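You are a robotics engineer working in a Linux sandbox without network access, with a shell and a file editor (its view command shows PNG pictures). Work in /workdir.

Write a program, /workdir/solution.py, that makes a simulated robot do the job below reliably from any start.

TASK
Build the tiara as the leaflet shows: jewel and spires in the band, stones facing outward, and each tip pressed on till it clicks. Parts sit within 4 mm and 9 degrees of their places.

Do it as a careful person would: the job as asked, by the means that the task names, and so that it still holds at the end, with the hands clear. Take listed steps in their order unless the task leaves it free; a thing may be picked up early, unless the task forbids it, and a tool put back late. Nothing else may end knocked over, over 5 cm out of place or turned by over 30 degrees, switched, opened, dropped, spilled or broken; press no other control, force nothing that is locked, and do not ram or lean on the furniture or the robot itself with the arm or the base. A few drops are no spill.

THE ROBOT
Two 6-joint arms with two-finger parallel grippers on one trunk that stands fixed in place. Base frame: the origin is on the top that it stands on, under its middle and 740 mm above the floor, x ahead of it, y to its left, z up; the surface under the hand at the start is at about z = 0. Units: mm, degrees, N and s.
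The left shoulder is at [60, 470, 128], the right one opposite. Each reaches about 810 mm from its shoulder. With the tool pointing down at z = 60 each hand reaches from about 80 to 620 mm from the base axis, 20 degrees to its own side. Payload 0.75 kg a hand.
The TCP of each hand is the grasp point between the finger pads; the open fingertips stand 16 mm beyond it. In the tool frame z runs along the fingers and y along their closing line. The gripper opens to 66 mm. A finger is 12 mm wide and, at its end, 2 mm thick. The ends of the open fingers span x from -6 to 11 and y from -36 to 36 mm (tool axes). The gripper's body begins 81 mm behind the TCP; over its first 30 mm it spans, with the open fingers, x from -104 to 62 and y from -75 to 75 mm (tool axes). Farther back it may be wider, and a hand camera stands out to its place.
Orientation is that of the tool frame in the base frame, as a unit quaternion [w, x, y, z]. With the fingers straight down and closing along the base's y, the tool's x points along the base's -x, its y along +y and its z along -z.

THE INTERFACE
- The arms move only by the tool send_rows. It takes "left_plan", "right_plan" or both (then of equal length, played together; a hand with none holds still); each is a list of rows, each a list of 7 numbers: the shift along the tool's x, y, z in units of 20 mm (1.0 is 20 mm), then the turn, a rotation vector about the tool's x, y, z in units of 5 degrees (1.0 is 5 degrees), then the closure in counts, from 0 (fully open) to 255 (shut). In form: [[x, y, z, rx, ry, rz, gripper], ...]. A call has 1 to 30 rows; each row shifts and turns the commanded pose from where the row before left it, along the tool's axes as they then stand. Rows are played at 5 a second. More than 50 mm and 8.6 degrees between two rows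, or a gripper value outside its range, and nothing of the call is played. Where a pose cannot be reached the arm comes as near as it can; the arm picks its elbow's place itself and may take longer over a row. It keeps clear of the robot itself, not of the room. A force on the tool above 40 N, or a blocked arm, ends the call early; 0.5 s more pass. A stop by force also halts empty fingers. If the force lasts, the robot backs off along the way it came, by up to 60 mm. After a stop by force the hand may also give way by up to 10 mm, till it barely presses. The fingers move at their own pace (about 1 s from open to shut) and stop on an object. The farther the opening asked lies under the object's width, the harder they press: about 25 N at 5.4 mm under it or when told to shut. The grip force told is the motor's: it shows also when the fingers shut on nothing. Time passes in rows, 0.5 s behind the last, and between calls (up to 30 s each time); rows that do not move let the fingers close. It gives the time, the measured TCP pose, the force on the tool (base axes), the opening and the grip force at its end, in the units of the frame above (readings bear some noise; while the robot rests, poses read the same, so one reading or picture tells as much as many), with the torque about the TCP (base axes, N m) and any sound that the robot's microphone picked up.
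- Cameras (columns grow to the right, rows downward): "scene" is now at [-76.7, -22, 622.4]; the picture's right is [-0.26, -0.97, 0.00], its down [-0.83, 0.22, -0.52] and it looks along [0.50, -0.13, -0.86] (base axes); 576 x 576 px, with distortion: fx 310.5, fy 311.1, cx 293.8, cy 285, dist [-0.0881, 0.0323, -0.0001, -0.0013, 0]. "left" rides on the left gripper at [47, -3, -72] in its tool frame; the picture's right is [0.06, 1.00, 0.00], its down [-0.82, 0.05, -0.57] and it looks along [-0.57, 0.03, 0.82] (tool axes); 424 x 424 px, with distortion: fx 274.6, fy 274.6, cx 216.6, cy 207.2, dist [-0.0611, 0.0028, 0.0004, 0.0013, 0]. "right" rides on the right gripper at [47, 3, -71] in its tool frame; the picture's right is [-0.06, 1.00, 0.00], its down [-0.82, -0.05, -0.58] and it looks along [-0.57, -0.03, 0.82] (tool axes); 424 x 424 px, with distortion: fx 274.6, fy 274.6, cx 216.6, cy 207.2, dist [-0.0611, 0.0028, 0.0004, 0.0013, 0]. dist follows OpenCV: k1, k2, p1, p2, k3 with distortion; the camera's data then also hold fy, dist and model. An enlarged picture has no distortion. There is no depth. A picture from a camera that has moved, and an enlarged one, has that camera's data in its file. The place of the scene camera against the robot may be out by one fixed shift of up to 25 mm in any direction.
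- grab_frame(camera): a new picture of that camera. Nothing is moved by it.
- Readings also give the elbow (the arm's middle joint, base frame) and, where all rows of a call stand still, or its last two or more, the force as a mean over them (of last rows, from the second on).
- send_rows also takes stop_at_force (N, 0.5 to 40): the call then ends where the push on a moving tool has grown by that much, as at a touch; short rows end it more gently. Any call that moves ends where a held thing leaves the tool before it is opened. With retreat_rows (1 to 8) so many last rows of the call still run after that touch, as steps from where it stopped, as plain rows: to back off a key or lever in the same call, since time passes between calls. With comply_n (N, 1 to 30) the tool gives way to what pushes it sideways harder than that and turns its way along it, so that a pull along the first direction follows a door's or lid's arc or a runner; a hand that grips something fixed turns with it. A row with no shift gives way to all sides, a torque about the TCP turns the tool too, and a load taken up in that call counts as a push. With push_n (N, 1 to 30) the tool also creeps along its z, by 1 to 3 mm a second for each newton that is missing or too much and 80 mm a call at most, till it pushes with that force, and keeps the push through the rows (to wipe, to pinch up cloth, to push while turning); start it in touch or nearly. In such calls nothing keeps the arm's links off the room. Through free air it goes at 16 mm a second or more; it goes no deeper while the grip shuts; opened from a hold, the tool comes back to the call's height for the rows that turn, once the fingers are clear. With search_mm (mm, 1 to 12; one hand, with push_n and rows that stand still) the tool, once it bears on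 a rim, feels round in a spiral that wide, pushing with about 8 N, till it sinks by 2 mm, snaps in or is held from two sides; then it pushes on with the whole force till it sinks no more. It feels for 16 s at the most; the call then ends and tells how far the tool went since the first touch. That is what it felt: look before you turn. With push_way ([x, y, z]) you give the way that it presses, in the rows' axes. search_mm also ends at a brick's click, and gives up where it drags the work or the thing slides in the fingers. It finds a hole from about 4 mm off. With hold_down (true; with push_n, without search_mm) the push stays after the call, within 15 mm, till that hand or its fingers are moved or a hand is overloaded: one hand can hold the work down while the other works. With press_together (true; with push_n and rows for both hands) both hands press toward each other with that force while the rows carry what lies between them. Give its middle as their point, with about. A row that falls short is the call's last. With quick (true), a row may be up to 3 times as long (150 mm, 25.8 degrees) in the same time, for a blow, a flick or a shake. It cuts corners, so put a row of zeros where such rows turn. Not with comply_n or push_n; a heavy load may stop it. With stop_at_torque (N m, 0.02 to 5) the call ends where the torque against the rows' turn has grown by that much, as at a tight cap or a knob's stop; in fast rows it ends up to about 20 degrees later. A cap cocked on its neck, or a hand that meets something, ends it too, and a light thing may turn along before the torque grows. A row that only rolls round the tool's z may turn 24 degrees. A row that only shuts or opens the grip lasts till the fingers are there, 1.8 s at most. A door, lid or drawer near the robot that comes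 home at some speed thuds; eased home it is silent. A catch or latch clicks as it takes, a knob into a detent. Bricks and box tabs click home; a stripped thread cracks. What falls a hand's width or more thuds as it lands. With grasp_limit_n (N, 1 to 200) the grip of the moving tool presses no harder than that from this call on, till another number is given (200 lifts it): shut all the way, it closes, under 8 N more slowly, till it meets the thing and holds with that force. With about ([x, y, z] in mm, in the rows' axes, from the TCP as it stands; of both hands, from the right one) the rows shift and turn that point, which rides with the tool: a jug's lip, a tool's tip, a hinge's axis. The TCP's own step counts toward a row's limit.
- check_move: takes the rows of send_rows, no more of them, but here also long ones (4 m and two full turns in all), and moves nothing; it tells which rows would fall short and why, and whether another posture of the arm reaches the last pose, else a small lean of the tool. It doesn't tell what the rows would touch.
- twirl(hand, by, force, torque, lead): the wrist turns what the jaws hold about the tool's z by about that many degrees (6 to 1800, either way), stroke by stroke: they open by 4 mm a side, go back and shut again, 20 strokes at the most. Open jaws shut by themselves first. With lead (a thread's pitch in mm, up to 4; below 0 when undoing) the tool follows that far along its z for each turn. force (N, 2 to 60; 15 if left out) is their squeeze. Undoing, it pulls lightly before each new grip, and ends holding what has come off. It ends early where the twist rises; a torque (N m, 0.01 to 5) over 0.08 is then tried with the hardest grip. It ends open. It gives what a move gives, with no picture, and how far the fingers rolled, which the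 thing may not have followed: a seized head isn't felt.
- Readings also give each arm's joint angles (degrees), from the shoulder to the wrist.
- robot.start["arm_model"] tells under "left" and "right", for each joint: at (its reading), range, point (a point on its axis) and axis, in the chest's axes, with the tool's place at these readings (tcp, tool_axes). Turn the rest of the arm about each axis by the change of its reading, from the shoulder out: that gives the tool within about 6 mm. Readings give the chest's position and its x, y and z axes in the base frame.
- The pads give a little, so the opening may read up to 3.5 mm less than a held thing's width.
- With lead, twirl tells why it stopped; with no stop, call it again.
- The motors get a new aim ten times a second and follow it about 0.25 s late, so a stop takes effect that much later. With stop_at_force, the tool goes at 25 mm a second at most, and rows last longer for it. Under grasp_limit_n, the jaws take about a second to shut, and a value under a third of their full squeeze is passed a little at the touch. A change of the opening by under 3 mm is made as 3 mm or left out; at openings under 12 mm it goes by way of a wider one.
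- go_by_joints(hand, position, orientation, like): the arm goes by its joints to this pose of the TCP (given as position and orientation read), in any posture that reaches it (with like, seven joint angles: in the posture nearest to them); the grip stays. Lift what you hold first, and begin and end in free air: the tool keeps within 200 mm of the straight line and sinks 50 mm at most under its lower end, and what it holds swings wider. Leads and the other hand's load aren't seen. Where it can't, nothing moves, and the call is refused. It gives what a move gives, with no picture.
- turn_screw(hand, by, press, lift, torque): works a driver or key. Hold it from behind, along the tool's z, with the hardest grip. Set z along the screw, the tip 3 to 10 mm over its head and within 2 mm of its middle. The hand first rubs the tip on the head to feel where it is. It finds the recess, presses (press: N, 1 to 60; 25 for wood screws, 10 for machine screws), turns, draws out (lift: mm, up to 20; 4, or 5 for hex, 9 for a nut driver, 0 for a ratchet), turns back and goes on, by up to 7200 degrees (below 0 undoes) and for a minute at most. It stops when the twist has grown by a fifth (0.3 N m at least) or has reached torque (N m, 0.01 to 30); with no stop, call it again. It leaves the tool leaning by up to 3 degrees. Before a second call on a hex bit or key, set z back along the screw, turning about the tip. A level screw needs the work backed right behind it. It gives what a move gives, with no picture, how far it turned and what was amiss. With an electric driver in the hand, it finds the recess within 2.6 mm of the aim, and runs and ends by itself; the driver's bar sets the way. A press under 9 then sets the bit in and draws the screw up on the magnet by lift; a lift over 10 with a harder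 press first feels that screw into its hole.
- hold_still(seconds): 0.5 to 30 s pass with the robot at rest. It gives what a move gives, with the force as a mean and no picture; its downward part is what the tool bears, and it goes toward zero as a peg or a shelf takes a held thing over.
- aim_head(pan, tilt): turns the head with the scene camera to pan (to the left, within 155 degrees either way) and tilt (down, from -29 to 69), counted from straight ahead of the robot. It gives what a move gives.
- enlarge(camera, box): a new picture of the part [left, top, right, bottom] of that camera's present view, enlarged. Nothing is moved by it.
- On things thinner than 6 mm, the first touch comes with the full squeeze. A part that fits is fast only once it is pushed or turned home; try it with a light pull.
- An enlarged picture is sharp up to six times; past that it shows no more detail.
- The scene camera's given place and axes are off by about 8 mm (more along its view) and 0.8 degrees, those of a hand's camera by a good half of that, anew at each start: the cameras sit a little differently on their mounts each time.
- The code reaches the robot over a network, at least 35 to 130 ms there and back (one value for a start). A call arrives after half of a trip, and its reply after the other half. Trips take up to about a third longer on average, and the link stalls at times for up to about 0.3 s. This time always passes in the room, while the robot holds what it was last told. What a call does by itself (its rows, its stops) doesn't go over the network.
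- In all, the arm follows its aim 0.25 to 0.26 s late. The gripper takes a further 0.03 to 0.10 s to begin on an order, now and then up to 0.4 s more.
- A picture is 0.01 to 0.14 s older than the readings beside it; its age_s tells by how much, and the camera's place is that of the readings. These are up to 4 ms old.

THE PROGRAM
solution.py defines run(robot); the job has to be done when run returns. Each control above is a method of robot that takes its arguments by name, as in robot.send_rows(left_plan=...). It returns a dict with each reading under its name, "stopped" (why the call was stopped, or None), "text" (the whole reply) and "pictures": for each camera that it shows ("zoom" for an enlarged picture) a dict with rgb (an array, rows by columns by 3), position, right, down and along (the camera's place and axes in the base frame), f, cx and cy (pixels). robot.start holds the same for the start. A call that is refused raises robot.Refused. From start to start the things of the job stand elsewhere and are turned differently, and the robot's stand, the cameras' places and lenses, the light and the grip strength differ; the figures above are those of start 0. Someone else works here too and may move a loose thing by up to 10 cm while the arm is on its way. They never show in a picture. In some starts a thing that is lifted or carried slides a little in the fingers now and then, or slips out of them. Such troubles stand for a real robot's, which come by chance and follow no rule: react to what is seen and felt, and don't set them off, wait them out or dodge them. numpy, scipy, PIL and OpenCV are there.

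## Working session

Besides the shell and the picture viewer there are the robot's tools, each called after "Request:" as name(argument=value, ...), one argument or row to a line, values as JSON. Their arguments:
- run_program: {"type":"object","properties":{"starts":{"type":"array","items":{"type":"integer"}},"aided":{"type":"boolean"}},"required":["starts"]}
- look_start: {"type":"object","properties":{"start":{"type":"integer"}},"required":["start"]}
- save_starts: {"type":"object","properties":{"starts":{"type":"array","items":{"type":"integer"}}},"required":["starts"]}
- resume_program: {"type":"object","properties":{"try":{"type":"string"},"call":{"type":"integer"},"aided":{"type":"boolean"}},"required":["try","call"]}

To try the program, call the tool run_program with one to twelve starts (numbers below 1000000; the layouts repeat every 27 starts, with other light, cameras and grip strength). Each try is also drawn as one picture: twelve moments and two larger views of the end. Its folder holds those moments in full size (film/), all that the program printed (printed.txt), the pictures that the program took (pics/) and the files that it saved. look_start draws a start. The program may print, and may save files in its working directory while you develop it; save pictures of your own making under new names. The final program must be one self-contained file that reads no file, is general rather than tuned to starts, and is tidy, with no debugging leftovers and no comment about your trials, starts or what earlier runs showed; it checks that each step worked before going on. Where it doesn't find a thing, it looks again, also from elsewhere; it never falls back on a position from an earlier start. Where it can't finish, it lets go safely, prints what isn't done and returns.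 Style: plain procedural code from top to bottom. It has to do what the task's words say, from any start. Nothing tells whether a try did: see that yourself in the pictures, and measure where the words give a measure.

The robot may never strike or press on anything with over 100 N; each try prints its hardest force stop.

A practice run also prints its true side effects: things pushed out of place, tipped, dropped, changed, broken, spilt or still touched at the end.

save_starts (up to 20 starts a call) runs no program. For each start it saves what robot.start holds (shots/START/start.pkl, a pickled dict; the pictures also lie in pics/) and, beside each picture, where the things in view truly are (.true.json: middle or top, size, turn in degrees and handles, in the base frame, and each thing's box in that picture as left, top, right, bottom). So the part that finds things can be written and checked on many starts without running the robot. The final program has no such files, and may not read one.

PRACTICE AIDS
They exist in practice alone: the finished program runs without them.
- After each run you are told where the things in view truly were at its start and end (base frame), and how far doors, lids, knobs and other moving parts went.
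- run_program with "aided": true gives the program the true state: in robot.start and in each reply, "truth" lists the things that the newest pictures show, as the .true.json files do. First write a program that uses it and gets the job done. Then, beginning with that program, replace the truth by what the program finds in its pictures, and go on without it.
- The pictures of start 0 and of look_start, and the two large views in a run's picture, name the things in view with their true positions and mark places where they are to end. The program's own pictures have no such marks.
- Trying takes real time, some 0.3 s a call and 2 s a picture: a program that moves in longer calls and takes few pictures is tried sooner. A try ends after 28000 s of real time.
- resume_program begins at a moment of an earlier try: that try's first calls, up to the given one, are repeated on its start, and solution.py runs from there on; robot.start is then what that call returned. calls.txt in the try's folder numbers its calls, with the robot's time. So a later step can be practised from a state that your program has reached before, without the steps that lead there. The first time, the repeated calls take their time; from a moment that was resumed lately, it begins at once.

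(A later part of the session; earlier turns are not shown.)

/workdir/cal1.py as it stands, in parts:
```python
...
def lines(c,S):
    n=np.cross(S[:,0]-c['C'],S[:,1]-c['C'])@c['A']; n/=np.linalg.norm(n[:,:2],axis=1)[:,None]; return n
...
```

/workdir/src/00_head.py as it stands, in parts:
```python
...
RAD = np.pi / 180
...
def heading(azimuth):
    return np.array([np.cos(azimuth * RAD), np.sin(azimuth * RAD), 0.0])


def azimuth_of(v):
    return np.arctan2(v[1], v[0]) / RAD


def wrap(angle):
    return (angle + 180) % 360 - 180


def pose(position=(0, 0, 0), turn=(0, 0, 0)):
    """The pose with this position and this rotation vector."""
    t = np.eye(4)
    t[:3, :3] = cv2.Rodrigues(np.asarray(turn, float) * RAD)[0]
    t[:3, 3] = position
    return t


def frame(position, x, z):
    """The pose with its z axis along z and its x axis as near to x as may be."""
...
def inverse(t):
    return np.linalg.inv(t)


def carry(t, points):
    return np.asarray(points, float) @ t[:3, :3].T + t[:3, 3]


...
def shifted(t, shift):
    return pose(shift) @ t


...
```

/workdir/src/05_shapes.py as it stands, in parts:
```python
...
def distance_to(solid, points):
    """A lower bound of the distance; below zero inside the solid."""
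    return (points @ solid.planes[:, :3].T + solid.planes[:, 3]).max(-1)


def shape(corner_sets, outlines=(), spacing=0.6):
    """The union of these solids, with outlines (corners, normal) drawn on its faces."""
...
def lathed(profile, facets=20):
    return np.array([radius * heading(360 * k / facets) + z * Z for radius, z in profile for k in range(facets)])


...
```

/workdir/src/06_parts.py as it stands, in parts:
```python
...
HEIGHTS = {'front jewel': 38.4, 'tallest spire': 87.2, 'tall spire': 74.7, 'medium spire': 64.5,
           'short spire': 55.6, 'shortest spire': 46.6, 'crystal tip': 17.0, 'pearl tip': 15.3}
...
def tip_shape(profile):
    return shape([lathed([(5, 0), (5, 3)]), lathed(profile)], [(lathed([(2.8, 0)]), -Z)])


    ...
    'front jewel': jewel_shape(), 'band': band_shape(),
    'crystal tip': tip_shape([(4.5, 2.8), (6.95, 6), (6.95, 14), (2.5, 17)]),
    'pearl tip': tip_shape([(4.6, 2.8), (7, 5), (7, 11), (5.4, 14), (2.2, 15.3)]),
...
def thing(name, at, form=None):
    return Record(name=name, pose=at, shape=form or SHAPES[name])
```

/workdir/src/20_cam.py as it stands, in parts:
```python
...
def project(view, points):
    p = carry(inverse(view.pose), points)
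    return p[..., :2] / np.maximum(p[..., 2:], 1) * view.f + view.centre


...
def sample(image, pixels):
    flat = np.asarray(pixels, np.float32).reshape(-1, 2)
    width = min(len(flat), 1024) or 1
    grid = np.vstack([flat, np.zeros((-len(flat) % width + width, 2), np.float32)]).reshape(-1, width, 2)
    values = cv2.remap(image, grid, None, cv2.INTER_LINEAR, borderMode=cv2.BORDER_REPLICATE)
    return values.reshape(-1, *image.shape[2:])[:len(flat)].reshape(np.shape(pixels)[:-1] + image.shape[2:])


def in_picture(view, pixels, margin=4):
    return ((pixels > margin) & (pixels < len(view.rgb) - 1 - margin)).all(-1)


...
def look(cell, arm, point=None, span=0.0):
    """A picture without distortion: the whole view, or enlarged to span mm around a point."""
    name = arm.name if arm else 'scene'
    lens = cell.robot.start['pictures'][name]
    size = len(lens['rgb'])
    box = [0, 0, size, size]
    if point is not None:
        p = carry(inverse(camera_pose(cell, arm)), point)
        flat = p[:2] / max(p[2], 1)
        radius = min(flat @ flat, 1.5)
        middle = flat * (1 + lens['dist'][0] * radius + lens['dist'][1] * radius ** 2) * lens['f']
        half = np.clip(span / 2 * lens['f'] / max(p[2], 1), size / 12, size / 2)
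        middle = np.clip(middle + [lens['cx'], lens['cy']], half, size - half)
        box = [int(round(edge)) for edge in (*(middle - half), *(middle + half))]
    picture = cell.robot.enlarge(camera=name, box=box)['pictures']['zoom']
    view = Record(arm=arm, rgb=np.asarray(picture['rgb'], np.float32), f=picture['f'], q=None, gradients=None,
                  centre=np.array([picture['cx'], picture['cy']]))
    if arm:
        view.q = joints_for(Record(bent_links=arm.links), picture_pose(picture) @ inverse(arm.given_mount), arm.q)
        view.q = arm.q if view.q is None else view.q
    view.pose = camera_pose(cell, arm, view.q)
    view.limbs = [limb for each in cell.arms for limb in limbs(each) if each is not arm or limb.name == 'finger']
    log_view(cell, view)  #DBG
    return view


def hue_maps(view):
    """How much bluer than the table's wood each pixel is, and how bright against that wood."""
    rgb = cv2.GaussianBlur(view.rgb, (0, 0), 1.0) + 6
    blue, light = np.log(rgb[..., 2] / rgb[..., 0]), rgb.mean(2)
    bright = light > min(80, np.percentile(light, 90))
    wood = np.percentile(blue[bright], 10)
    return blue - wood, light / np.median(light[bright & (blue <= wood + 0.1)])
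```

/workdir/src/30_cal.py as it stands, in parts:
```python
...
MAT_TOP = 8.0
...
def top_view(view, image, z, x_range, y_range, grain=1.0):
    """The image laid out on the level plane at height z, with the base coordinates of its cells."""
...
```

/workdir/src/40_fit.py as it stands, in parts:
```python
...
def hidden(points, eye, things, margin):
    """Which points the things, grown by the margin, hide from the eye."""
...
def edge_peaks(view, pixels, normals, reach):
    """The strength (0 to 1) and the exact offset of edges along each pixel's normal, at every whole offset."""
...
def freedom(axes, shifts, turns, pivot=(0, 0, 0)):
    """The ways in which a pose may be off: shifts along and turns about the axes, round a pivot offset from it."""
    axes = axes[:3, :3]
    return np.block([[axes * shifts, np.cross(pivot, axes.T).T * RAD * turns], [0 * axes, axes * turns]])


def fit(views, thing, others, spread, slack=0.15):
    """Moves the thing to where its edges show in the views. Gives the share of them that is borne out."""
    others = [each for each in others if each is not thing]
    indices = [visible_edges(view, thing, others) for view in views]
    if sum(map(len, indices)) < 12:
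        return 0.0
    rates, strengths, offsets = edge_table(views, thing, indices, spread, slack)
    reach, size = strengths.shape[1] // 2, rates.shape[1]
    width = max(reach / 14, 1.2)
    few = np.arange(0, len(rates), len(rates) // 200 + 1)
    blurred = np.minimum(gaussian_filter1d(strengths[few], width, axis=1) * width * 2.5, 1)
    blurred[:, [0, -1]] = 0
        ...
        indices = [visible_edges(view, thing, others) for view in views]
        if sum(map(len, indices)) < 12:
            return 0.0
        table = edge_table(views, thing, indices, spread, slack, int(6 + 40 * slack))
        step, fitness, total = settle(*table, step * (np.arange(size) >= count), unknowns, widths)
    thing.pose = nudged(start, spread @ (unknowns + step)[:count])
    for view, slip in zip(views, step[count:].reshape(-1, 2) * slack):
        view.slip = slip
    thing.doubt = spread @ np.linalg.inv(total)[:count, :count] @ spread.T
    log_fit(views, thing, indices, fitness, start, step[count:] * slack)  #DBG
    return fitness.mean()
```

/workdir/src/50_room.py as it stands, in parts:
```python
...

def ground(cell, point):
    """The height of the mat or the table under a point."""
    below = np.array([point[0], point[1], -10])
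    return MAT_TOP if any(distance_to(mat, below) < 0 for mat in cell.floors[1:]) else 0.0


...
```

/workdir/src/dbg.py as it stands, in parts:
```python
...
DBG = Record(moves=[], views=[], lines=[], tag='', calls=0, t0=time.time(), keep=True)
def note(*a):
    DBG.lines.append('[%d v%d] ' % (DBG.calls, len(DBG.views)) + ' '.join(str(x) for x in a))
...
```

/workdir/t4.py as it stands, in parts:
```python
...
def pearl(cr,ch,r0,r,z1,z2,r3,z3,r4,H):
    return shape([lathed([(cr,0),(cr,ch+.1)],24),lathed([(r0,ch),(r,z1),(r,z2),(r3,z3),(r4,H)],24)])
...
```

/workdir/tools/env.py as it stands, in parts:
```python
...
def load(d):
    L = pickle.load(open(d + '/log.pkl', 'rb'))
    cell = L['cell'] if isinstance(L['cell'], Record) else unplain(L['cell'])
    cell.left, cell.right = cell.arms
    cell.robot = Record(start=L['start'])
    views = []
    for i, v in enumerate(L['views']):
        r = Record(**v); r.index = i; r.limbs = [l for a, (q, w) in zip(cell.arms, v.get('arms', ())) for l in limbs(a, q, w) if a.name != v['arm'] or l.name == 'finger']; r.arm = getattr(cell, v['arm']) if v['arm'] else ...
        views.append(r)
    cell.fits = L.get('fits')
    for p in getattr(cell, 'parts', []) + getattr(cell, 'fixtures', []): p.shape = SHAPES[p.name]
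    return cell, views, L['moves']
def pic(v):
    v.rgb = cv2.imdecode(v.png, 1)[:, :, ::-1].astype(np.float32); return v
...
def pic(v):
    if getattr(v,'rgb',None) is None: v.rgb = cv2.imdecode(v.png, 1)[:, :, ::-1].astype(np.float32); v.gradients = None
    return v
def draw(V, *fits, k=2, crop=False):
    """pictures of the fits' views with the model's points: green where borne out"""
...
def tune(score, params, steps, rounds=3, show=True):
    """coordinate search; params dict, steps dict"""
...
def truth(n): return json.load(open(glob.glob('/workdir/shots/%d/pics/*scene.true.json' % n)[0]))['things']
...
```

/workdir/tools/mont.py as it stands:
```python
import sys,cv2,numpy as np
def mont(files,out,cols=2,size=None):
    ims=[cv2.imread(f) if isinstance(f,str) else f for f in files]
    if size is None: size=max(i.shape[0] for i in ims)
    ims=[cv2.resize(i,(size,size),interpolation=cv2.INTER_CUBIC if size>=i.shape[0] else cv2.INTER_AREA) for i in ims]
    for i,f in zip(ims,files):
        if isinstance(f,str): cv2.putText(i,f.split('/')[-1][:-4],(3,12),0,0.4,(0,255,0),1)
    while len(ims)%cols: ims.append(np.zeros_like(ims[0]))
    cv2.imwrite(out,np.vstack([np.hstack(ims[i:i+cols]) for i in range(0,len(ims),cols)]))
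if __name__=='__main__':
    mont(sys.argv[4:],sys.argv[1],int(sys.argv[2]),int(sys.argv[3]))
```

```bash
cd /workdir; export OMP_NUM_THREADS=1; cat > t11.py <<'E'
exec(open('tools/env.py').read())
DBG.keep=False
import re
data=[]
for s in (0,2,3,13):
    cell,V,M=load('runs/015_start%d'%s)
    tags={}
    for v in V:
        if v.tag.startswith('tip') and v.arm is not None and v.f>700: tags.setdefault(v.tag,[]).append(pic(v))
    for tag,vs in tags.items():
        m=re.match(r'tip (.*) (\[.*\]) (\(.*\))',tag); name,c,(yaw,tilt)=m[1],np.array(eval(m[2])),eval(m[3])
        vs=[v for v in vs if in_picture(v,project(v,c),100) and v.f>np.linalg.norm(c-v.pose[:3,3])*5]
        if len(vs)<2: continue
        best=None
        for d in ([Z] if tilt==0 else [heading(a)*np.sin(tilt*RAD)+Z*np.cos(tilt*RAD) for a in range(0,360,20)]):
          for dx in (-5,0,4):
            t=thing(name,frame(c+[dx,0,0]-d*HEIGHTS[name]/2,X if abs(d[2])>.99 else Z,d))
            sc=fit(vs,t,[],freedom(np.eye(4),(2.5,2.5,.5),(2,2,8),d*8),0.25)
            if best is None or sc>best[0]: best=(sc,t,DBG.last_fit)
        print(s,name,tilt,yaw,'%.2f'%best[0],carry(best[1].pose,Z*HEIGHTS[name]/2)-c,azimuth_of(best[1].pose[:3,2]).round(),best[1].pose[2,2].round(2))
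        data.append((name,vs,best[1].pose,V))
def total(name,p):
    if name[0]=='c': prof=[(p['r0'],p['zc']),(p['R'],p['z1']),(p['R'],p['z2']),(p['r3'],p['z3']),(0.1,p['h'])]
    else: prof=[(p['r0'],p['zc']),(p['r1'],4.5),(p['r2'],6.5),(p['R'],8.5),(p['r3'],10.5),(p['r4'],12.5),(p['r5'],14.2),(1.5,p['h'])]
    form=shape([lathed([(p['rc'],0),(p['rc'],p['zc'])]),lathed(prof)],[(lathed([(p['rh'],0)]),-Z)])
    out=[];total.fits=[]
    for n,vs,P,V in data:
        if n==name:
            t=thing(n,P,form); out.append(fit(vs,t,[],freedom(P,(.4,.4,.4),(2,2,.01),P[:3,2]*8),0.2)); total.fits.append((V,DBG.last_fit))
    return np.mean(out)
p=tune(lambda p:total('crystal tip',p),dict(rc=5,zc=3,rh=2.6,r0=4.6,R=6.85,z1=5.5,z2=12.7,r3=4.5,z3=15.3,h=17.3),dict(rc=.2,zc=.3,rh=.2,r0=.4,R=.15,z1=.5,z2=.5,r3=.4,z3=.4,h=.4))
ims=[i for V,F in total.fits[:6] for i in draw(V,F,k=1)][:8]
p=tune(lambda p:total('pearl tip',p),dict(rc=5,zc=3,rh=2.6,r0=4.6,r1=5.9,r2=6.8,R=7,r3=6.7,r4=5.6,r5=3.8,h=15.3),dict(rc=.2,r0=.4,r1=.3,r2=.2,R=.15,r3=.2,r4=.3,r5=.3,h=.3))
ims+=[i for V,F in total.fits[:6] for i in draw(V,F,k=1)][:4]
ims=[cv2.resize(i,(400,400)) for i in ims]
cv2.imwrite('v/s.png',np.vstack([np.hstack(ims[i:i+4]) for i in range(0,12,4)]))
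E
time python t11.py
```

```text
0 crystal tip 90 142.0 0.37 [-2.55 -0.04 -0.05] 141.0 -0.02
0 pearl tip 0 -56.0 0.86 [-3.55 -0.45  0.09] -59.0 1.0
0 crystal tip 90 -50.0 0.41 [-3.06  0.46 -0.05] -52.0 -0.01
0 pearl tip 0 -62.0 0.81 [-3.48 -0.41  0.2 ] 69.0 1.0
0 crystal tip 90 -123.0 0.35 [-2.24 -0.34  0.2 ] -125.0 -0.01
2 crystal tip 90 70.0 0.35 [-1.27  0.05  1.37] 68.0 -0.0
2 crystal tip 90 -99.0 0.36 [-0.48 -0.47  1.34] -9.0 -0.0
3 crystal tip 90 36.0 0.37 [-6.08 -0.7   0.77] 36.0 -0.01
3 pearl tip 0 -32.0 0.88 [-6.42 -1.02  0.55] -105.0 1.0
3 crystal tip 90 103.0 0.41 [-6.74 -1.33  1.01] 104.0 -0.01
13 crystal tip 149 -75.0 0.46 [-6.27 -4.17  0.83] 25.0 -0.86
13 pearl tip 0 -25.0 0.77 [-5.65 -5.19  0.23] 94.0 1.0
13 pearl tip 0 128.0 0.90 [-5.46 -4.95  0.05] -27.0 1.0
13 crystal tip 90 40.0 0.44 [-0.54 -3.72  0.32] 41.0 -0.01
0.520 {'rc': 5.0, 'zc': 3.0, 'rh': 2.8, 'r0': 4.6, 'R': 6.85, 'z1': 5.0, 'z2': 12.7, 'r3': 4.5, 'z3': 16.1, 'h': 16.9}
0.553 {'rc': 5.1, 'zc': 3.0, 'rh': 2.9, 'r0': 4.8, 'R': 6.92, 'z1': 5.25, 'z2': 12.45, 'r3': 4.7, 'z3': 15.9, 'h': 17.1}
0.578 {'rc': 5.1, 'zc': 3.08, 'rh': 2.85, 'r0': 4.9, 'R': 6.92, 'z1': 5.25, 'z2': 12.82, 'r3': 5.0, 'z3': 15.8, 'h': 17.1}
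0.669 {'rc': 5.0, 'zc': 3.0, 'rh': 2.6, 'r0': 5.0, 'r1': 6.2, 'r2': 7.2, 'R': 7.15, 'r3': 7.1, 'r4': 6.8, 'r5': 3.8, 'h': 15.0}
0.760 {'rc': 4.6, 'zc': 3.0, 'rh': 2.6, 'r0': 4.8, 'r1': 6.5, 'r2': 7.1, 'R': 6.85, 'r3': 7.1, 'r4': 6.8, 'r5': 3.8, 'h': 15.0}
0.770 {'rc': 4.65, 'zc': 3.0, 'rh': 2.6, 'r0': 4.9, 'r1': 6.43, 'r2': 7.1, 'R': 6.89, 'r3': 7.05, 'r4': 6.8, 'r5': 3.88, 'h': 14.93}
real	0m36.699s
user	0m33.036s
sys	0m0.608s
```

View /workdir/v/s.png

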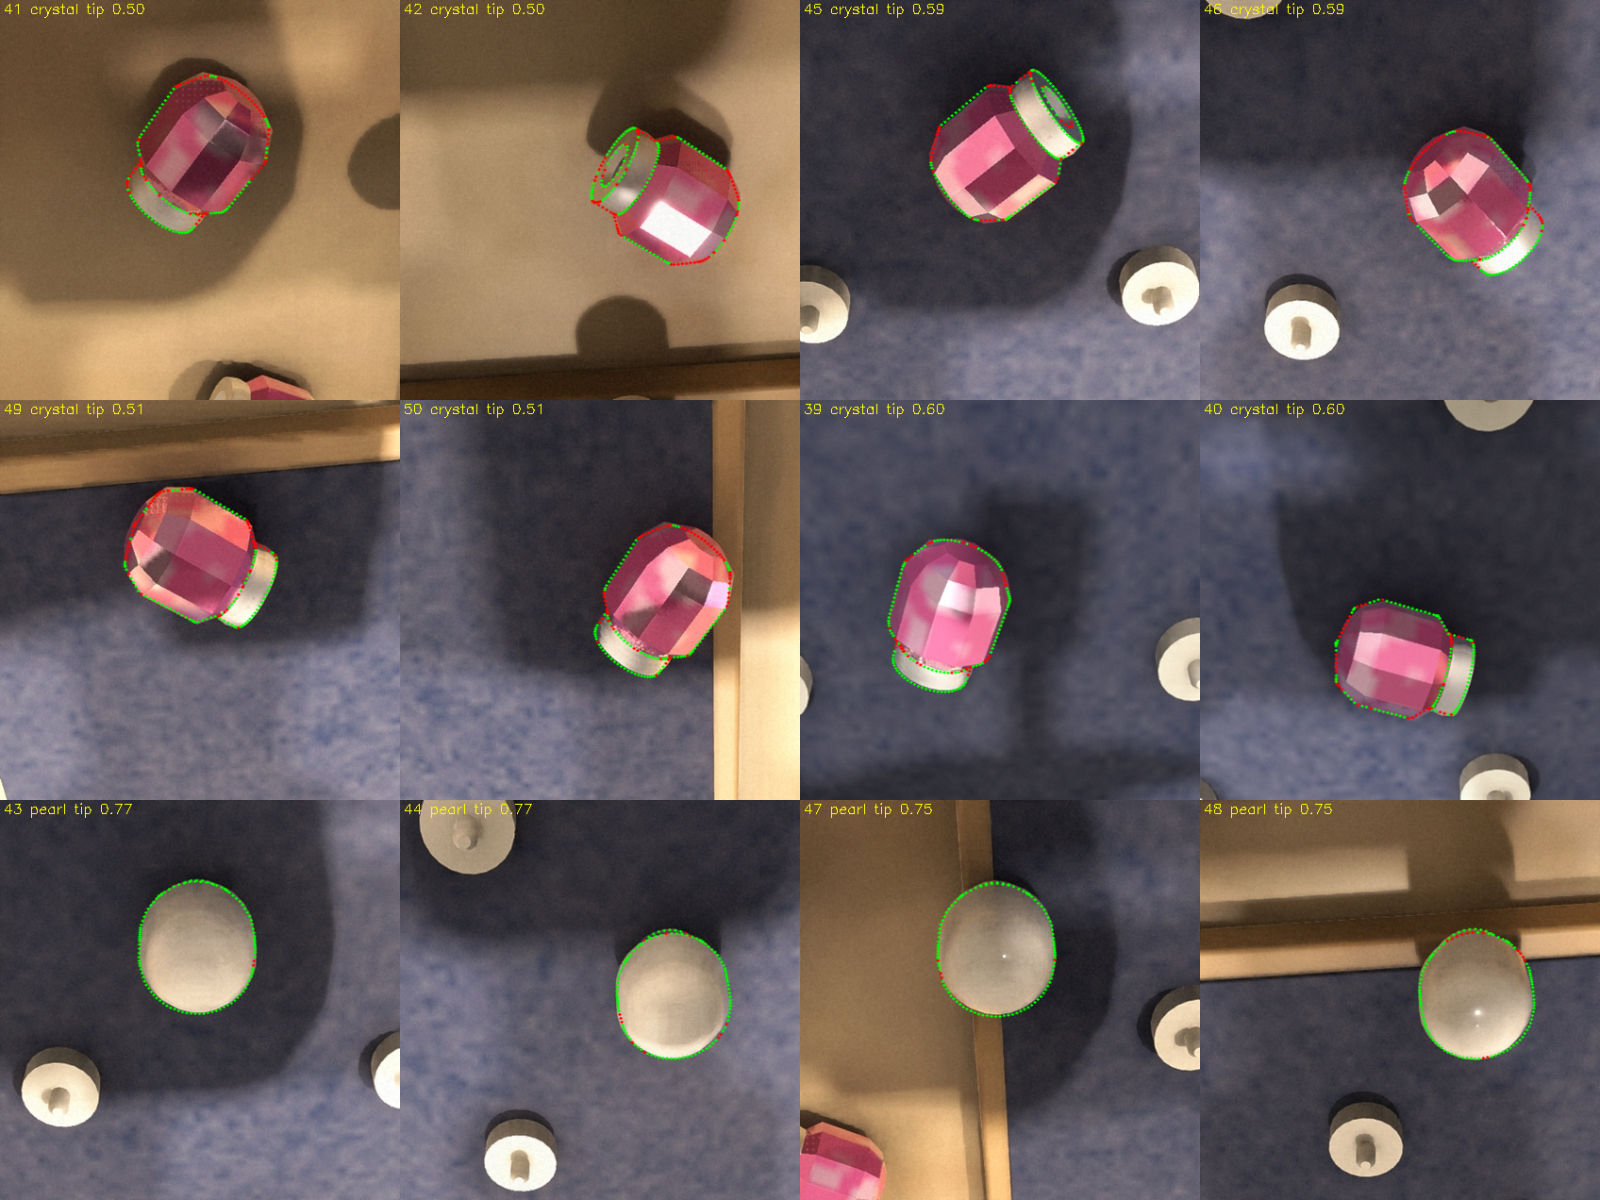

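```bash
cd /workdir; export OMP_NUM_THREADS=1; python - <<'E'
import re
s=open('src/06_parts.py').read()
s=s.replace("tip_shape([(4.5, 2.8), (6.95, 6), (6.95, 14), (2.5, 17)])","tip_shape([(4.6, 2.8), (6.92, 5.25), (6.92, 12.8), (5, 15.8), (0.2, 17.1)])")
open('src/06_parts.py','w').write(s)
s=open('src/50_room.py').read()
s=s.replace('''def ground(cell, point):
    """The height of the mat or the table under a point."""
    below = np.array([point[0], point[1], -10])
    return MAT_TOP if any(distance_to(mat, below) < 0 for mat in cell.floors[1:]) else 0.0
''','''def ground(cell, points):
    """The height of the mat or the table under the points."""
    below = np.asarray(points) * [1, 1, 0] - 10 * Z
    return MAT_TOP * np.any([distance_to(mat, below) < 0 for mat in cell.floors[1:]], axis=0)
''')
open('src/50_room.py','w').write(s)
s=open('src/20_cam.py').read()
s=s.replace('''    view = Record(arm=arm, rgb=np.asarray(picture['rgb'], np.float32), f=picture['f'], q=None, gradients=None,
                  centre=np.array([picture['cx'], picture['cy']]))''','''    view = Record(arm=arm, rgb=np.asarray(picture['rgb'], np.float32), f=picture['f'], q=None, gradients=None,
                  centre=np.array([picture['cx'], picture['cy']]), wood=wood_hue(np.asarray(lens['rgb']) + 6.0))''')
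s=s.replace('''def hue_maps(view):
    """How much bluer than the table's wood each pixel is, and how bright against that wood."""
    rgb = cv2.GaussianBlur(view.rgb, (0, 0), 1.0) + 6
    blue, light = np.log(rgb[..., 2] / rgb[..., 0]), rgb.mean(2)
    bright = light > min(80, np.percentile(light, 90))
    wood = np.percentile(blue[bright], 10)
    return blue - wood, light / np.median(light[bright & (blue <= wood + 0.1)])
''','''def wood_hue(rgb):
    """The blueness of the table's wood, the least blue of the bright things in a wide picture, and its brightness."""
    blue, light = np.log(rgb[..., 2] / rgb[..., 0]), rgb.mean(2)
    bright = light >= min(80, np.percentile(light, 90))
    wood = np.percentile(blue[bright], 10)
    return wood, np.median(light[bright & (blue <= wood + 0.1)])


def hue_maps(view):
    """How much bluer than the table's wood each pixel is, and how bright against that wood."""
    rgb = cv2.GaussianBlur(view.rgb, (0, 0), 1.0) + 6
    blue, light = wood_hue(rgb)
    return np.log(rgb[..., 2] / rgb[..., 0]) - blue, rgb.mean(2) / light


def colours(view):
    """For each pixel, from 0 to 1: whether it is pink, and whether it is white or silver."""
    red, green, blue = np.log(cv2.GaussianBlur(view.rgb, (0, 0), 1.0) + 6).transpose(2, 0, 1)
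    pink = np.clip(np.minimum(red - green - 0.3, red + blue - 2 * green - 0.1) / 0.2, 0, 1)
    bluer = blue - red - view.wood[0]
    pale = np.clip(np.minimum(np.minimum(bluer - 0.08, 0.72 - bluer), green - 4.2) / 0.12, 0, 1)
    return np.dstack([pink, pale * (1 - pink)])
''')
open('src/20_cam.py','w').write(s)
s=open('tools/env.py').read()
s=s.replace("        views.append(r)","        r.wood = wood_hue(np.asarray(L['start']['pictures'][v['arm'] or 'scene']['rgb']) + 6.0) if i < 1000 and (v['arm'] or 'scene') not in W else W[v['arm'] or 'scene']; W[v['arm'] or 'scene'] = r.wood\n        views.append(r)").replace("    views = []\n","    views = []; W = {}\n")
open('tools/env.py','w').write(s)
E
cat > t12.py <<'E'
exec(open('tools/env.py').read())
ims=[]
for s,I in ((0,(26,27,28,39)),(2,(25,26,27,37)),(13,(28,29,30,46))):
    cell,V,M=load('runs/015_start%d'%s)
    for i in I:
        v=pic(V[i]); c=colours(v); im=v.rgb[:,:,::-1]*0.4; im[...,2]+=150*c[...,0]; im[...,1]+=150*c[...,1]
        ims.append(cv2.resize(im.astype(np.uint8),(400,400),interpolation=cv2.INTER_AREA))
cv2.imwrite('v/s.png',np.vstack([np.hstack(ims[i:i+4]) for i in range(0,12,4)]))
E
python t12.py
```

```text
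(no output)
```

View /workdir/v/s.png

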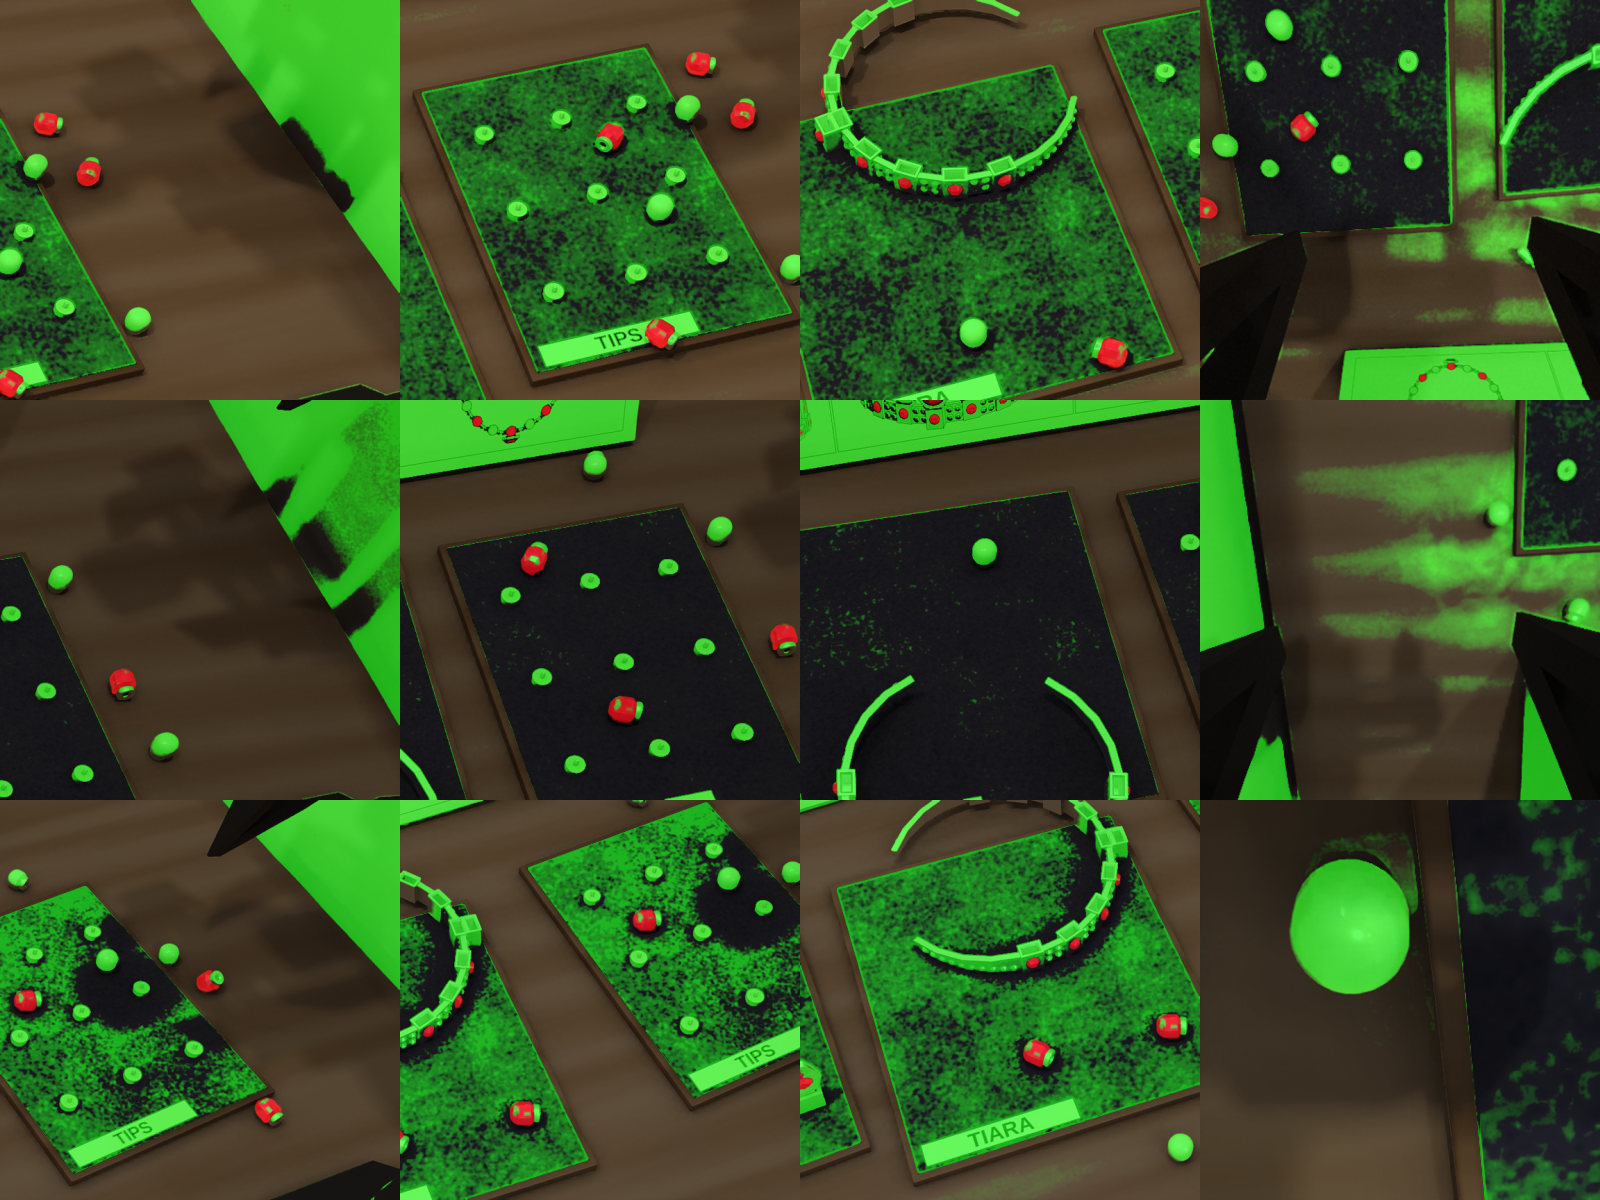

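```bash
cd /workdir; export OMP_NUM_THREADS=1; python - <<'E'
s=open('src/20_cam.py').read()
s=s.replace('''    pale = np.clip(np.minimum(np.minimum(bluer - 0.08, 0.72 - bluer), green - 4.2) / 0.12, 0, 1)
''','''    lighter = green - np.log(view.wood[1])
    pale = np.clip(np.min([bluer - 0.08, 0.75 - bluer, lighter - bluer + 1.2], axis=0) / 0.12, 0, 1)
''')
open('src/20_cam.py','w').write(s)
s=open('src/40_fit.py').read()
s=s.replace('''    thing.doubt = spread @ np.linalg.inv(total)[:count, :count] @ spread.T
''','''    thing.doubt = spread @ np.linalg.inv(total)[:count, :count] @ spread.T
    thing.support = (fitness - 0.25).sum()
''').replace('''    others = [each for each in others if each is not thing]
    indices''','''    others, thing.support = [each for each in others if each is not thing], 0.0
    indices''')
open('src/40_fit.py','w').write(s)
E
cat > src/55_find.py <<'E'
# ---------------------------------------------------------------- finding the loose parts

TIPS = ('crystal tip', 'pearl tip')
HEAD = 9.0
RING = np.array([heading(azimuth)[:2] for azimuth in range(0, 360, 20)])
RESTS = [(0, 0)] + [(90, azimuth) for azimuth in range(0, 360, 30)] + [(149, azimuth) for azimuth in range(0, 360, 60)]


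def scenery(cell):
    return cell.parts + cell.fixtures


def lowest(part, at=None):
    return carry(part.pose if at is None else at, part.shape.points)[:, 2].min()


def at_rest(cell, name, spot, tilt, azimuth):
    """A tip that rests with its head over the spot, tilted toward the azimuth."""
    tip = thing(name, pose(spot, Z * azimuth) @ pose(turn=Y * tilt) @ pose(-Z * HEAD))
    tip.pose = shifted(tip.pose, Z * (ground(cell, spot) - lowest(tip)))
    return tip


def table_spots(cell, middle, span, grain):
    """A grid of places round the middle at which the head of a loose tip could be."""
    steps = np.arange(-span / 2, span / 2, grain)
    spots = np.array([(middle[0] + x, middle[1] + y, 0) for x in steps for y in steps])
    spots[:, 2] = ground(cell, spots) + 8
    return spots[np.all([distance_to(wall, spots) > -4 for wall in cell.walls], axis=0)]


def tip_likeness(cell, view, spots, known):
    """For each spot: how much this view shows a crystal there, and a pearl. Not a number where it can't tell."""
    pixels = project(view, spots)
    radii = 7.3 * view.f / carry(inverse(view.pose), spots)[:, 2, None, None]
    shades = colours(view)
    inside = sample(shades, pixels[:, None] + radii * np.vstack([0.35 * RING[::3], 0.7 * RING[::2]])).mean(1)
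    likeness = np.zeros((len(spots), 2))
    seen = in_picture(view, pixels, radii[:, 0] * 1.2)
    likely = np.flatnonzero(seen & (inside.max(1) > 0.45))
    if len(likely):
        rims = pixels[likely, None] + radii[likely] * RING
        outside = sample(shades, pixels[likely, None] + radii[likely] * RING * 1.5).mean(1)
        reach = int(np.median(radii) * 0.16) + 1
        edges = edge_peaks(view, rims.reshape(-1, 2), np.tile(RING, (len(likely), 1)), reach)[0]
        roundness = edges.max(1).reshape(len(likely), -1).mean(1)
        likeness[likely, 0] = inside[likely, 0] - outside[:, 0]
        likeness[likely, 1] = (inside[likely, 1] - 2 * inside[likely, 0]) * roundness
    covered = hidden(spots, view.pose[:3, 3], view.limbs + known, 2.0)
    likeness[~seen | covered] = np.nan
    return likeness


def spot_tips(cell, views, spots, known):
    """The tips that these views show beside the known things, the clearest first, as (likeness, name, spot)."""
    likeness = np.array([tip_likeness(cell, view, spots, known) for view in views])
    likeness = np.nansum(likeness, 0) / np.maximum(np.isfinite(likeness).sum(0), 1)
    found = []
    while likeness.max() > 0.4:
        best, kind = np.unravel_index(likeness.argmax(), likeness.shape)
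        found.append((likeness.max(), TIPS[kind], spots[best]))
        likeness[np.linalg.norm(spots[:, :2] - spots[best, :2], axis=1) < 12.5] = 0
    return found


def fit_resting_tip(cell, views, name, spot, known):
    """Tries the ways in which a tip can rest at the spot. Gives the best one, and how well it fits."""
    trials = []
    for tilt, azimuth in RESTS:
        tip = at_rest(cell, name, spot, tilt, azimuth)
        spread = freedom(np.eye(4), (1.3, 1.3, 0.5), (1, 1, 14 * (tilt > 0)), tip.pose[:3, 2] * HEAD)
        tip.score = fit(views, tip, known, spread, 0.25)
        trials.append(tip)
    trials.sort(key=lambda tip: -tip.support)
    note('rests', name, [(int(np.arccos(t.pose[2, 2]) / RAD), int(azimuth_of(t.pose[:3, 2])), int(t.support), round(float(t.score), 2)) for t in trials[:5]])  #DBG
    return trials[0]


def find_band(cell, views, band, known):
    """Searches the whole table for the band's pale ring, then fits it. Gives how well it fits."""
    grain, size = 3, 33
    maps = [top_view(view, colours(view)[..., 1], 18, (0, 600), (-640, 240), grain) for view in views]
    seen = sum(in_picture(view, project(view, points), 1) * 1.0 for view, (_, points) in zip(views, maps))
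    pale, points = sum(each for each, _ in maps) / np.maximum(seen, 1), maps[0][1]
    for wall in cell.walls:
        pale[distance_to(wall, points) < 0] = 0
    x, y = np.mgrid[-size:size + 1, -size:size + 1] * grain
    off_ring = np.abs(np.hypot(x, y) - 73.5)
    scores = []
    for azimuth in range(0, 360, 10):
        angle = np.abs(wrap(np.arctan2(y, x) / RAD - azimuth))
        ring = (off_ring < np.where(angle < 93, 5, 3)) & (angle < 146)
        beside = (off_ring > 11) & (off_ring < 18) | (off_ring < 5) & (angle > 152)
        scores.append(cv2.filter2D(pale.astype(np.float32), -1, ring / ring.sum() - beside / beside.sum(),
                                   borderType=cv2.BORDER_CONSTANT))
    turn, *where = np.unravel_index(np.argmax(scores), np.shape(scores))
    note('band ring %.2f' % np.max(scores), points[tuple(where)], turn * 10)  #DBG
    middle = points[tuple(where)] * [1, 1, 0]
    views = look_from_all(cell, middle + 15 * Z, 230)
    trials = []
    for azimuth in 10 * turn + np.array([0, -14, 14]):
        trial = thing('band', pose(middle, Z * azimuth))
        feet = ground(cell, carry(trial.pose, band.shape.cloud))
        trial.pose[2, 3] = feet.max() * (1 if feet.mean() > 6 else 0.8)
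        tilt = 0.3 if np.ptp(feet) == 0 else 3
        fit(views, trial, known, freedom(trial.pose, (3, 3, tilt / 2), (tilt, tilt, 4)), 0.3)
        trial.score = fit(views, trial, known, freedom(trial.pose, (1, 1, tilt / 3), (tilt / 3, tilt / 3, 1)), 0.3)
        trials.append(trial)
    best = max(trials, key=lambda trial: trial.score)
    band.pose = best.pose
    return best.score
E
cat > t12.py <<'E'
exec(open('tools/env.py').read())
ims=[]; DBG.keep=False
for s in (0,2,3,13):
    cell,V,M=load('runs/015_start%d'%s)
    grid=[pic(v) for v in V if v.tag=='grid']; bv=[pic(v) for v in V if v.tag=='band']
    look_from_all=lambda *a: bv
    cell.parts=cell.parts[:10]
    t0=time.time(); band=thing('band',np.eye(4)); sc=find_band(cell,grid,band,scenery(cell)); b=[t for t in truth(s) if t['name']=='tiara band'][0]
    print(s,DBG.lines[-1],'%.2f'%sc,band.pose[:3,3]+12*band.pose[:3,0]-b['centre'],wrap(azimuth_of(band.pose[:3,0])+90-b['yaw']).round(1),np.arccos(band.pose[2,2])/RAD,time.time()-t0)
    t0=time.time(); known=scenery(cell)+[band]
    found=spot_tips(cell,grid,table_spots(cell,(300,-250),760,1.5),known); print(time.time()-t0)
    T=[t for t in truth(s) if t['name'].endswith('tip')]
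    for l,name,spot in found[:13]:
        vs=[v for v in grid if in_picture(v,project(v,spot),30)][:1]
        tip=fit_resting_tip(cell,vs,name,spot,known)
        tr=[(t['name'][:2],t['tilt'],t['yaw']) for t in T if np.linalg.norm(t['centre']-spot)<14]
        print('  %.2f'%l,spot,DBG.lines[-1][13:],tr)
    print(time.time()-t0)
E
python t12.py
```

```text
0 [0 v0] band ring 0.64 [ 393 -142   18] 100 0.48 [-3.29  0.44 -8.51] -0.1 0.28470527498632703 1.1089940071105957
13.54593276977539
  0.98 [ 392.5 -424.5    8. ] crystal tip [(90, 60, 38, 0.49), (90, 62, 32, 0.46), (90, 144, 16, 0.36), (0, 121, 15, 0.35), (149, -43, 8, 0.29)] []
  0.98 [ 191.5 -177.    16. ] crystal tip [(89, -124, 55, 0.61), (89, -128, 33, 0.46), (148, -60, 28, 0.37), (0, -159, 25, 0.45), (90, 151, 20, 0.38)] [('cr', 90, -123.0)]
  0.96 [ 206.5 -313.5   16. ] crystal tip [(89, 36, 54, 0.53), (89, 37, 54, 0.52), (0, 73, 14, 0.35), (89, -130, 9, 0.3), (89, -148, 8, 0.3)] []
  0.95 [ 223. -111.   16.] pearl tip [(0, 152, 79, 0.87), (89, 158, 45, 0.56), (89, 176, 44, 0.55), (90, -2, 36, 0.43), (90, -24, 28, 0.39)] []
  0.93 [ 349. -432.    8.] crystal tip [(89, 144, 46, 0.55), (89, 138, 45, 0.54), (0, 101, 39, 0.5), (90, -37, 18, 0.34), (90, 171, 17, 0.36)] [('cr', 90, 142.0)]
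  0.91 [ 349.  -343.5   16. ] crystal tip [(89, -52, 82, 0.64), (89, -52, 81, 0.64), (90, 127, 20, 0.38), (150, -17, 17, 0.33), (0, -134, 6, 0.29)] [('cr', 90, -50.0)]
  0.88 [ 289.  -349.5   16. ] pearl tip [(0, 128, 71, 0.79), (90, 146, 50, 0.59), (90, 128, 46, 0.56), (149, -68, 42, 0.44), (149, -6, 40, 0.43)] [('pe', 0, -56.0)]
  0.75 [ 362.5 -402.     8. ] pearl tip [(0, 50, 51, 0.62), (89, 148, 28, 0.45), (90, -36, 24, 0.37), (149, -16, 22, 0.35), (90, 121, 21, 0.4)] [('pe', 0, -62.0)]
  0.75 [ 235. -411.    8.] pearl tip [(0, 114, 30, 0.48), (149, -78, 25, 0.37), (90, 147, 13, 0.34), (89, 120, 9, 0.32), (90, 58, 7, 0.3)] []
  0.41 [ 307.  -268.5   16. ] pearl tip [(149, -59, 3, 0.26), (149, -22, 2, 0.26), (0, 125, 0, 0.26), (90, 162, 0, 0.25), (90, 179, -2, 0.24)] []
15.590351343154907
2 [0 v0] band ring 0.72 [ 189 -109   18] 170 0.48 [-2.21  0.71 -8.37] -0.4 7.268243102100218 0.7814955711364746
10.095368146896362
  1.00 [ 137.5 -321.     8. ] crystal tip [(89, -104, 54, 0.51), (89, -104, 54, 0.51), (90, 71, 14, 0.34), (90, 75, 13, 0.34), (149, -5, 1, 0.25)] [('cr', 90, -105.0)]
  0.94 [ 263.5 -420.     8. ] crystal tip [(90, -10, 59, 0.53), (90, -9, 58, 0.53), (148, -76, 23, 0.35), (90, 170, 22, 0.39), (0, 94, 16, 0.36)] [('cr', 90, -99.0)]
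  0.94 [ 227.5 -307.5   16. ] crystal tip [(89, 69, 56, 0.59), (89, 67, 56, 0.59), (90, 146, 14, 0.34), (148, -2, 6, 0.28), (0, 116, 5, 0.29)] [('cr', 90, 70.0)]
  0.91 [ 124.  -238.5    8. ] crystal tip [(90, 75, 30, 0.43), (90, 74, 26, 0.41), (89, 109, 16, 0.35), (90, -106, 6, 0.28), (0, 162, 2, 0.27)] []
  0.90 [ 338.5 -148.5   16. ] pearl tip [(0, 139, 78, 0.84), (89, 156, 49, 0.59), (89, 173, 45, 0.55), (150, 14, 36, 0.42), (89, -27, 33, 0.41)] []
  0.82 [ 413.5 -355.5    8. ] pearl tip [(90, 156, 45, 0.59), (89, 160, 44, 0.56), (0, -173, 42, 0.54), (149, -58, 28, 0.38), (90, 136, 27, 0.45)] [('pe', 90, 67.0)]
  0.82 [ 341.5 -288.    16. ] crystal tip [(90, 141, 58, 0.62), (90, 141, 58, 0.62), (0, -99, 34, 0.48), (90, -43, 22, 0.36), (90, -44, 20, 0.35)] []
  0.70 [ 347.5 -414.     8. ] pearl tip [(0, 124, 31, 0.47), (149, -68, 20, 0.34), (90, -41, 19, 0.34), (149, -22, 17, 0.33), (89, 147, 12, 0.34)] []
  0.53 [ 214.  -427.5    8. ] pearl tip [(0, 111, 21, 0.41), (149, -76, 13, 0.31), (89, 118, 9, 0.31), (89, -28, 8, 0.29), (149, -178, 5, 0.28)] [('pe', 0, 85.0)]
  0.48 [ 592.  -406.5    8. ] pearl tip [(0, 0, 0, 0.0), (90, 0, 0, 0.0), (90, 29, 0, 0.0), (90, 59, 0, 0.0), (90, 90, 0, 0.0)] []
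  0.47 [ 620.5 -427.5    8. ] pearl tip [(0, 0, 0, 0.0), (90, 0, 0, 0.0), (90, 29, 0, 0.0), (90, 59, 0, 0.0), (90, 90, 0, 0.0)] []
  0.46 [ 317.5 -366.    16. ] pearl tip [(89, 154, 4, 0.28), (149, -60, 0, 0.25), (89, 119, -1, 0.24), (0, -158, -4, 0.22), (89, 76, -9, 0.19)] []
  0.46 [ 317.5 -267.    16. ] pearl tip [(90, 121, -4, 0.22), (89, 135, -5, 0.21), (0, -141, -5, 0.21), (149, -52, -6, 0.22), (90, -177, -7, 0.2)] []
12.115683555603027
3 [0 v0] band ring 0.73 [ 348 -202   18] 100 0.45 [-6.66 -0.44 -8.44] 0.1 0.1799336805252737 0.7323284149169922
10.464244604110718
  0.99 [ 305.5 -462.     8. ] crystal tip [(90, 61, 13, 0.33), (0, 118, 5, 0.28), (89, 143, 5, 0.28), (90, -117, 1, 0.26), (89, 170, 0, 0.25)] []
  0.95 [ 230.5 -207.    16. ] pearl tip [(0, 112, 79, 0.87), (89, 149, 47, 0.58), (89, 166, 38, 0.51), (89, 134, 38, 0.5), (90, -34, 36, 0.43)] [('pe', 0, -32.0)]
  0.93 [ 143.5 -213.     8. ] crystal tip [(89, 38, 46, 0.48), (89, 39, 45, 0.47), (0, 173, 15, 0.38), (89, 132, 10, 0.32), (89, 116, 6, 0.29)] [('cr', 90, 36.0)]
  0.89 [ 167.5 -325.5    8. ] crystal tip [(89, -93, 6, 0.28), (149, -120, 1, 0.26), (90, 84, -1, 0.24), (90, -107, -3, 0.23), (149, -57, -3, 0.23)] [('cr', 90, -94.0)]
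  0.83 [ 257.5 -337.5   16. ] crystal tip [(90, 103, 62, 0.65), (90, 103, 62, 0.65), (148, 63, 45, 0.47), (89, -77, 20, 0.35), (0, -103, 19, 0.39)] [('cr', 90, 103.0)]
  0.83 [ 344.5 -417.    16. ] crystal tip [(89, -35, 69, 0.58), (89, -35, 66, 0.57), (0, 78, 30, 0.45), (90, 144, 24, 0.41), (89, 129, 19, 0.37)] []
  0.76 [ 239.5 -505.5    8. ] pearl tip [(0, 70, 50, 0.63), (89, 120, 37, 0.51), (149, -77, 35, 0.41), (90, 142, 32, 0.46), (89, 55, 31, 0.46)] [('pe', 0, -150.0)]
  0.65 [ 203.5 -474.     8. ] pearl tip [(0, 52, 22, 0.41), (90, 116, 15, 0.35), (149, -94, 13, 0.31), (90, 150, 12, 0.33), (90, 51, 9, 0.31)] []
  0.60 [ 412. -465.    8.] pearl tip [(0, 34, 14, 0.35), (149, -63, 14, 0.32), (89, 119, 1, 0.26), (90, 54, 1, 0.26), (90, -41, 0, 0.25)] []
  0.44 [ 227.5 -121.5   16. ] pearl tip [(89, -98, 21, 0.36), (89, 88, 8, 0.31), (149, 38, 7, 0.29), (149, 25, 7, 0.28), (0, 158, 4, 0.28)] []
  0.44 [ 229.  -103.5   16. ] pearl tip [(89, -96, 31, 0.42), (89, 89, 20, 0.39), (148, -54, 13, 0.31), (148, 43, 12, 0.31), (0, 163, 4, 0.29)] []
  0.41 [ 653.5 -456.     8. ] pearl tip [(90, -128, 8, 0.31), (90, -96, 7, 0.29), (90, 146, 5, 0.29), (89, 134, 2, 0.27), (90, 169, 0, 0.26)] []
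  0.41 [ 244. -417.   16.] pearl tip [(149, -50, 12, 0.31), (0, -148, -1, 0.24), (90, 151, -1, 0.24), (90, 93, -3, 0.22), (89, 108, -4, 0.22)] []
12.939846515655518
13 [0 v0] band ring 0.66 [ 399 -184   18] 260 0.45 [-0.6  -7.91 -8.94] -0.9 0.3039591017046768 0.7251617908477783
10.66197156906128
  0.92 [ 350.5 -376.5   16. ] crystal tip [(90, 76, 45, 0.54), (90, 73, 44, 0.51), (89, -177, 8, 0.3), (90, -110, 4, 0.27), (0, -146, 3, 0.28)] []
  0.92 [ 362.5 -447.    16. ] pearl tip [(0, -169, 72, 0.79), (90, 126, 51, 0.61), (89, 144, 47, 0.58), (149, -66, 46, 0.46), (90, -46, 43, 0.46)] [('pe', 0, 128.0)]
  0.91 [ 260.5 -154.5   16. ] crystal tip [(89, 40, 65, 0.55), (89, 41, 64, 0.55), (149, -68, 30, 0.39), (89, -143, 22, 0.39), (90, -135, 18, 0.36)] [('cr', 90, 40.0)]
  0.88 [ 248.5 -234.    16. ] crystal tip [(89, 69, 56, 0.61), (89, 67, 55, 0.61), (148, 1, 31, 0.39), (148, -60, 13, 0.31), (0, -21, 13, 0.36)] []
  0.88 [ 214.  -478.5    8. ] crystal tip [(89, 4, 53, 0.51), (89, 4, 50, 0.5), (89, 179, 26, 0.42), (89, -172, 14, 0.34), (148, -87, 11, 0.3)] [('cr', 90, 6.0)]
  0.88 [ 320.5 -504.     8. ] crystal tip [(149, 26, 64, 0.55), (149, 23, 63, 0.55), (89, 94, 33, 0.46), (0, -65, 7, 0.29), (90, 120, -1, 0.24)] [('cr', 149, -75.0)]
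  0.82 [ 178.  -208.5    8. ] pearl tip [(0, 147, 59, 0.77), (89, 149, 36, 0.49), (89, 128, 29, 0.46), (89, -32, 25, 0.37), (89, 176, 24, 0.41)] []
  0.70 [ 356.5 -496.5    8. ] pearl tip [(0, 87, 31, 0.48), (149, -65, 27, 0.38), (89, 147, 17, 0.37), (90, -47, 15, 0.33), (89, 81, 12, 0.34)] [('pe', 0, -25.0)]
  0.64 [ 466.  -433.5    8. ] pearl tip [(89, 25, 21, 0.36), (0, 166, 18, 0.38), (89, 127, 13, 0.35), (90, -152, 11, 0.33), (89, 22, 10, 0.3)] []
  0.42 [ 221.5 -114.    16. ] pearl tip [(89, -95, 24, 0.38), (90, 90, 18, 0.38), (90, 86, 14, 0.35), (148, -52, 10, 0.3), (0, 140, 8, 0.33)] []
  0.40 [ 268. -456.   16.] pearl tip [(149, -56, 10, 0.3), (149, -23, 3, 0.26), (90, 151, 0, 0.25), (89, 108, -1, 0.24), (0, 35, -1, 0.24)] []
  0.40 [254.5  84.   16. ] pearl tip [(90, -92, 21, 0.4), (89, 92, 13, 0.32), (89, 93, 13, 0.32), (148, -48, 8, 0.29), (149, 18, 5, 0.28)] []
12.890938758850098
```

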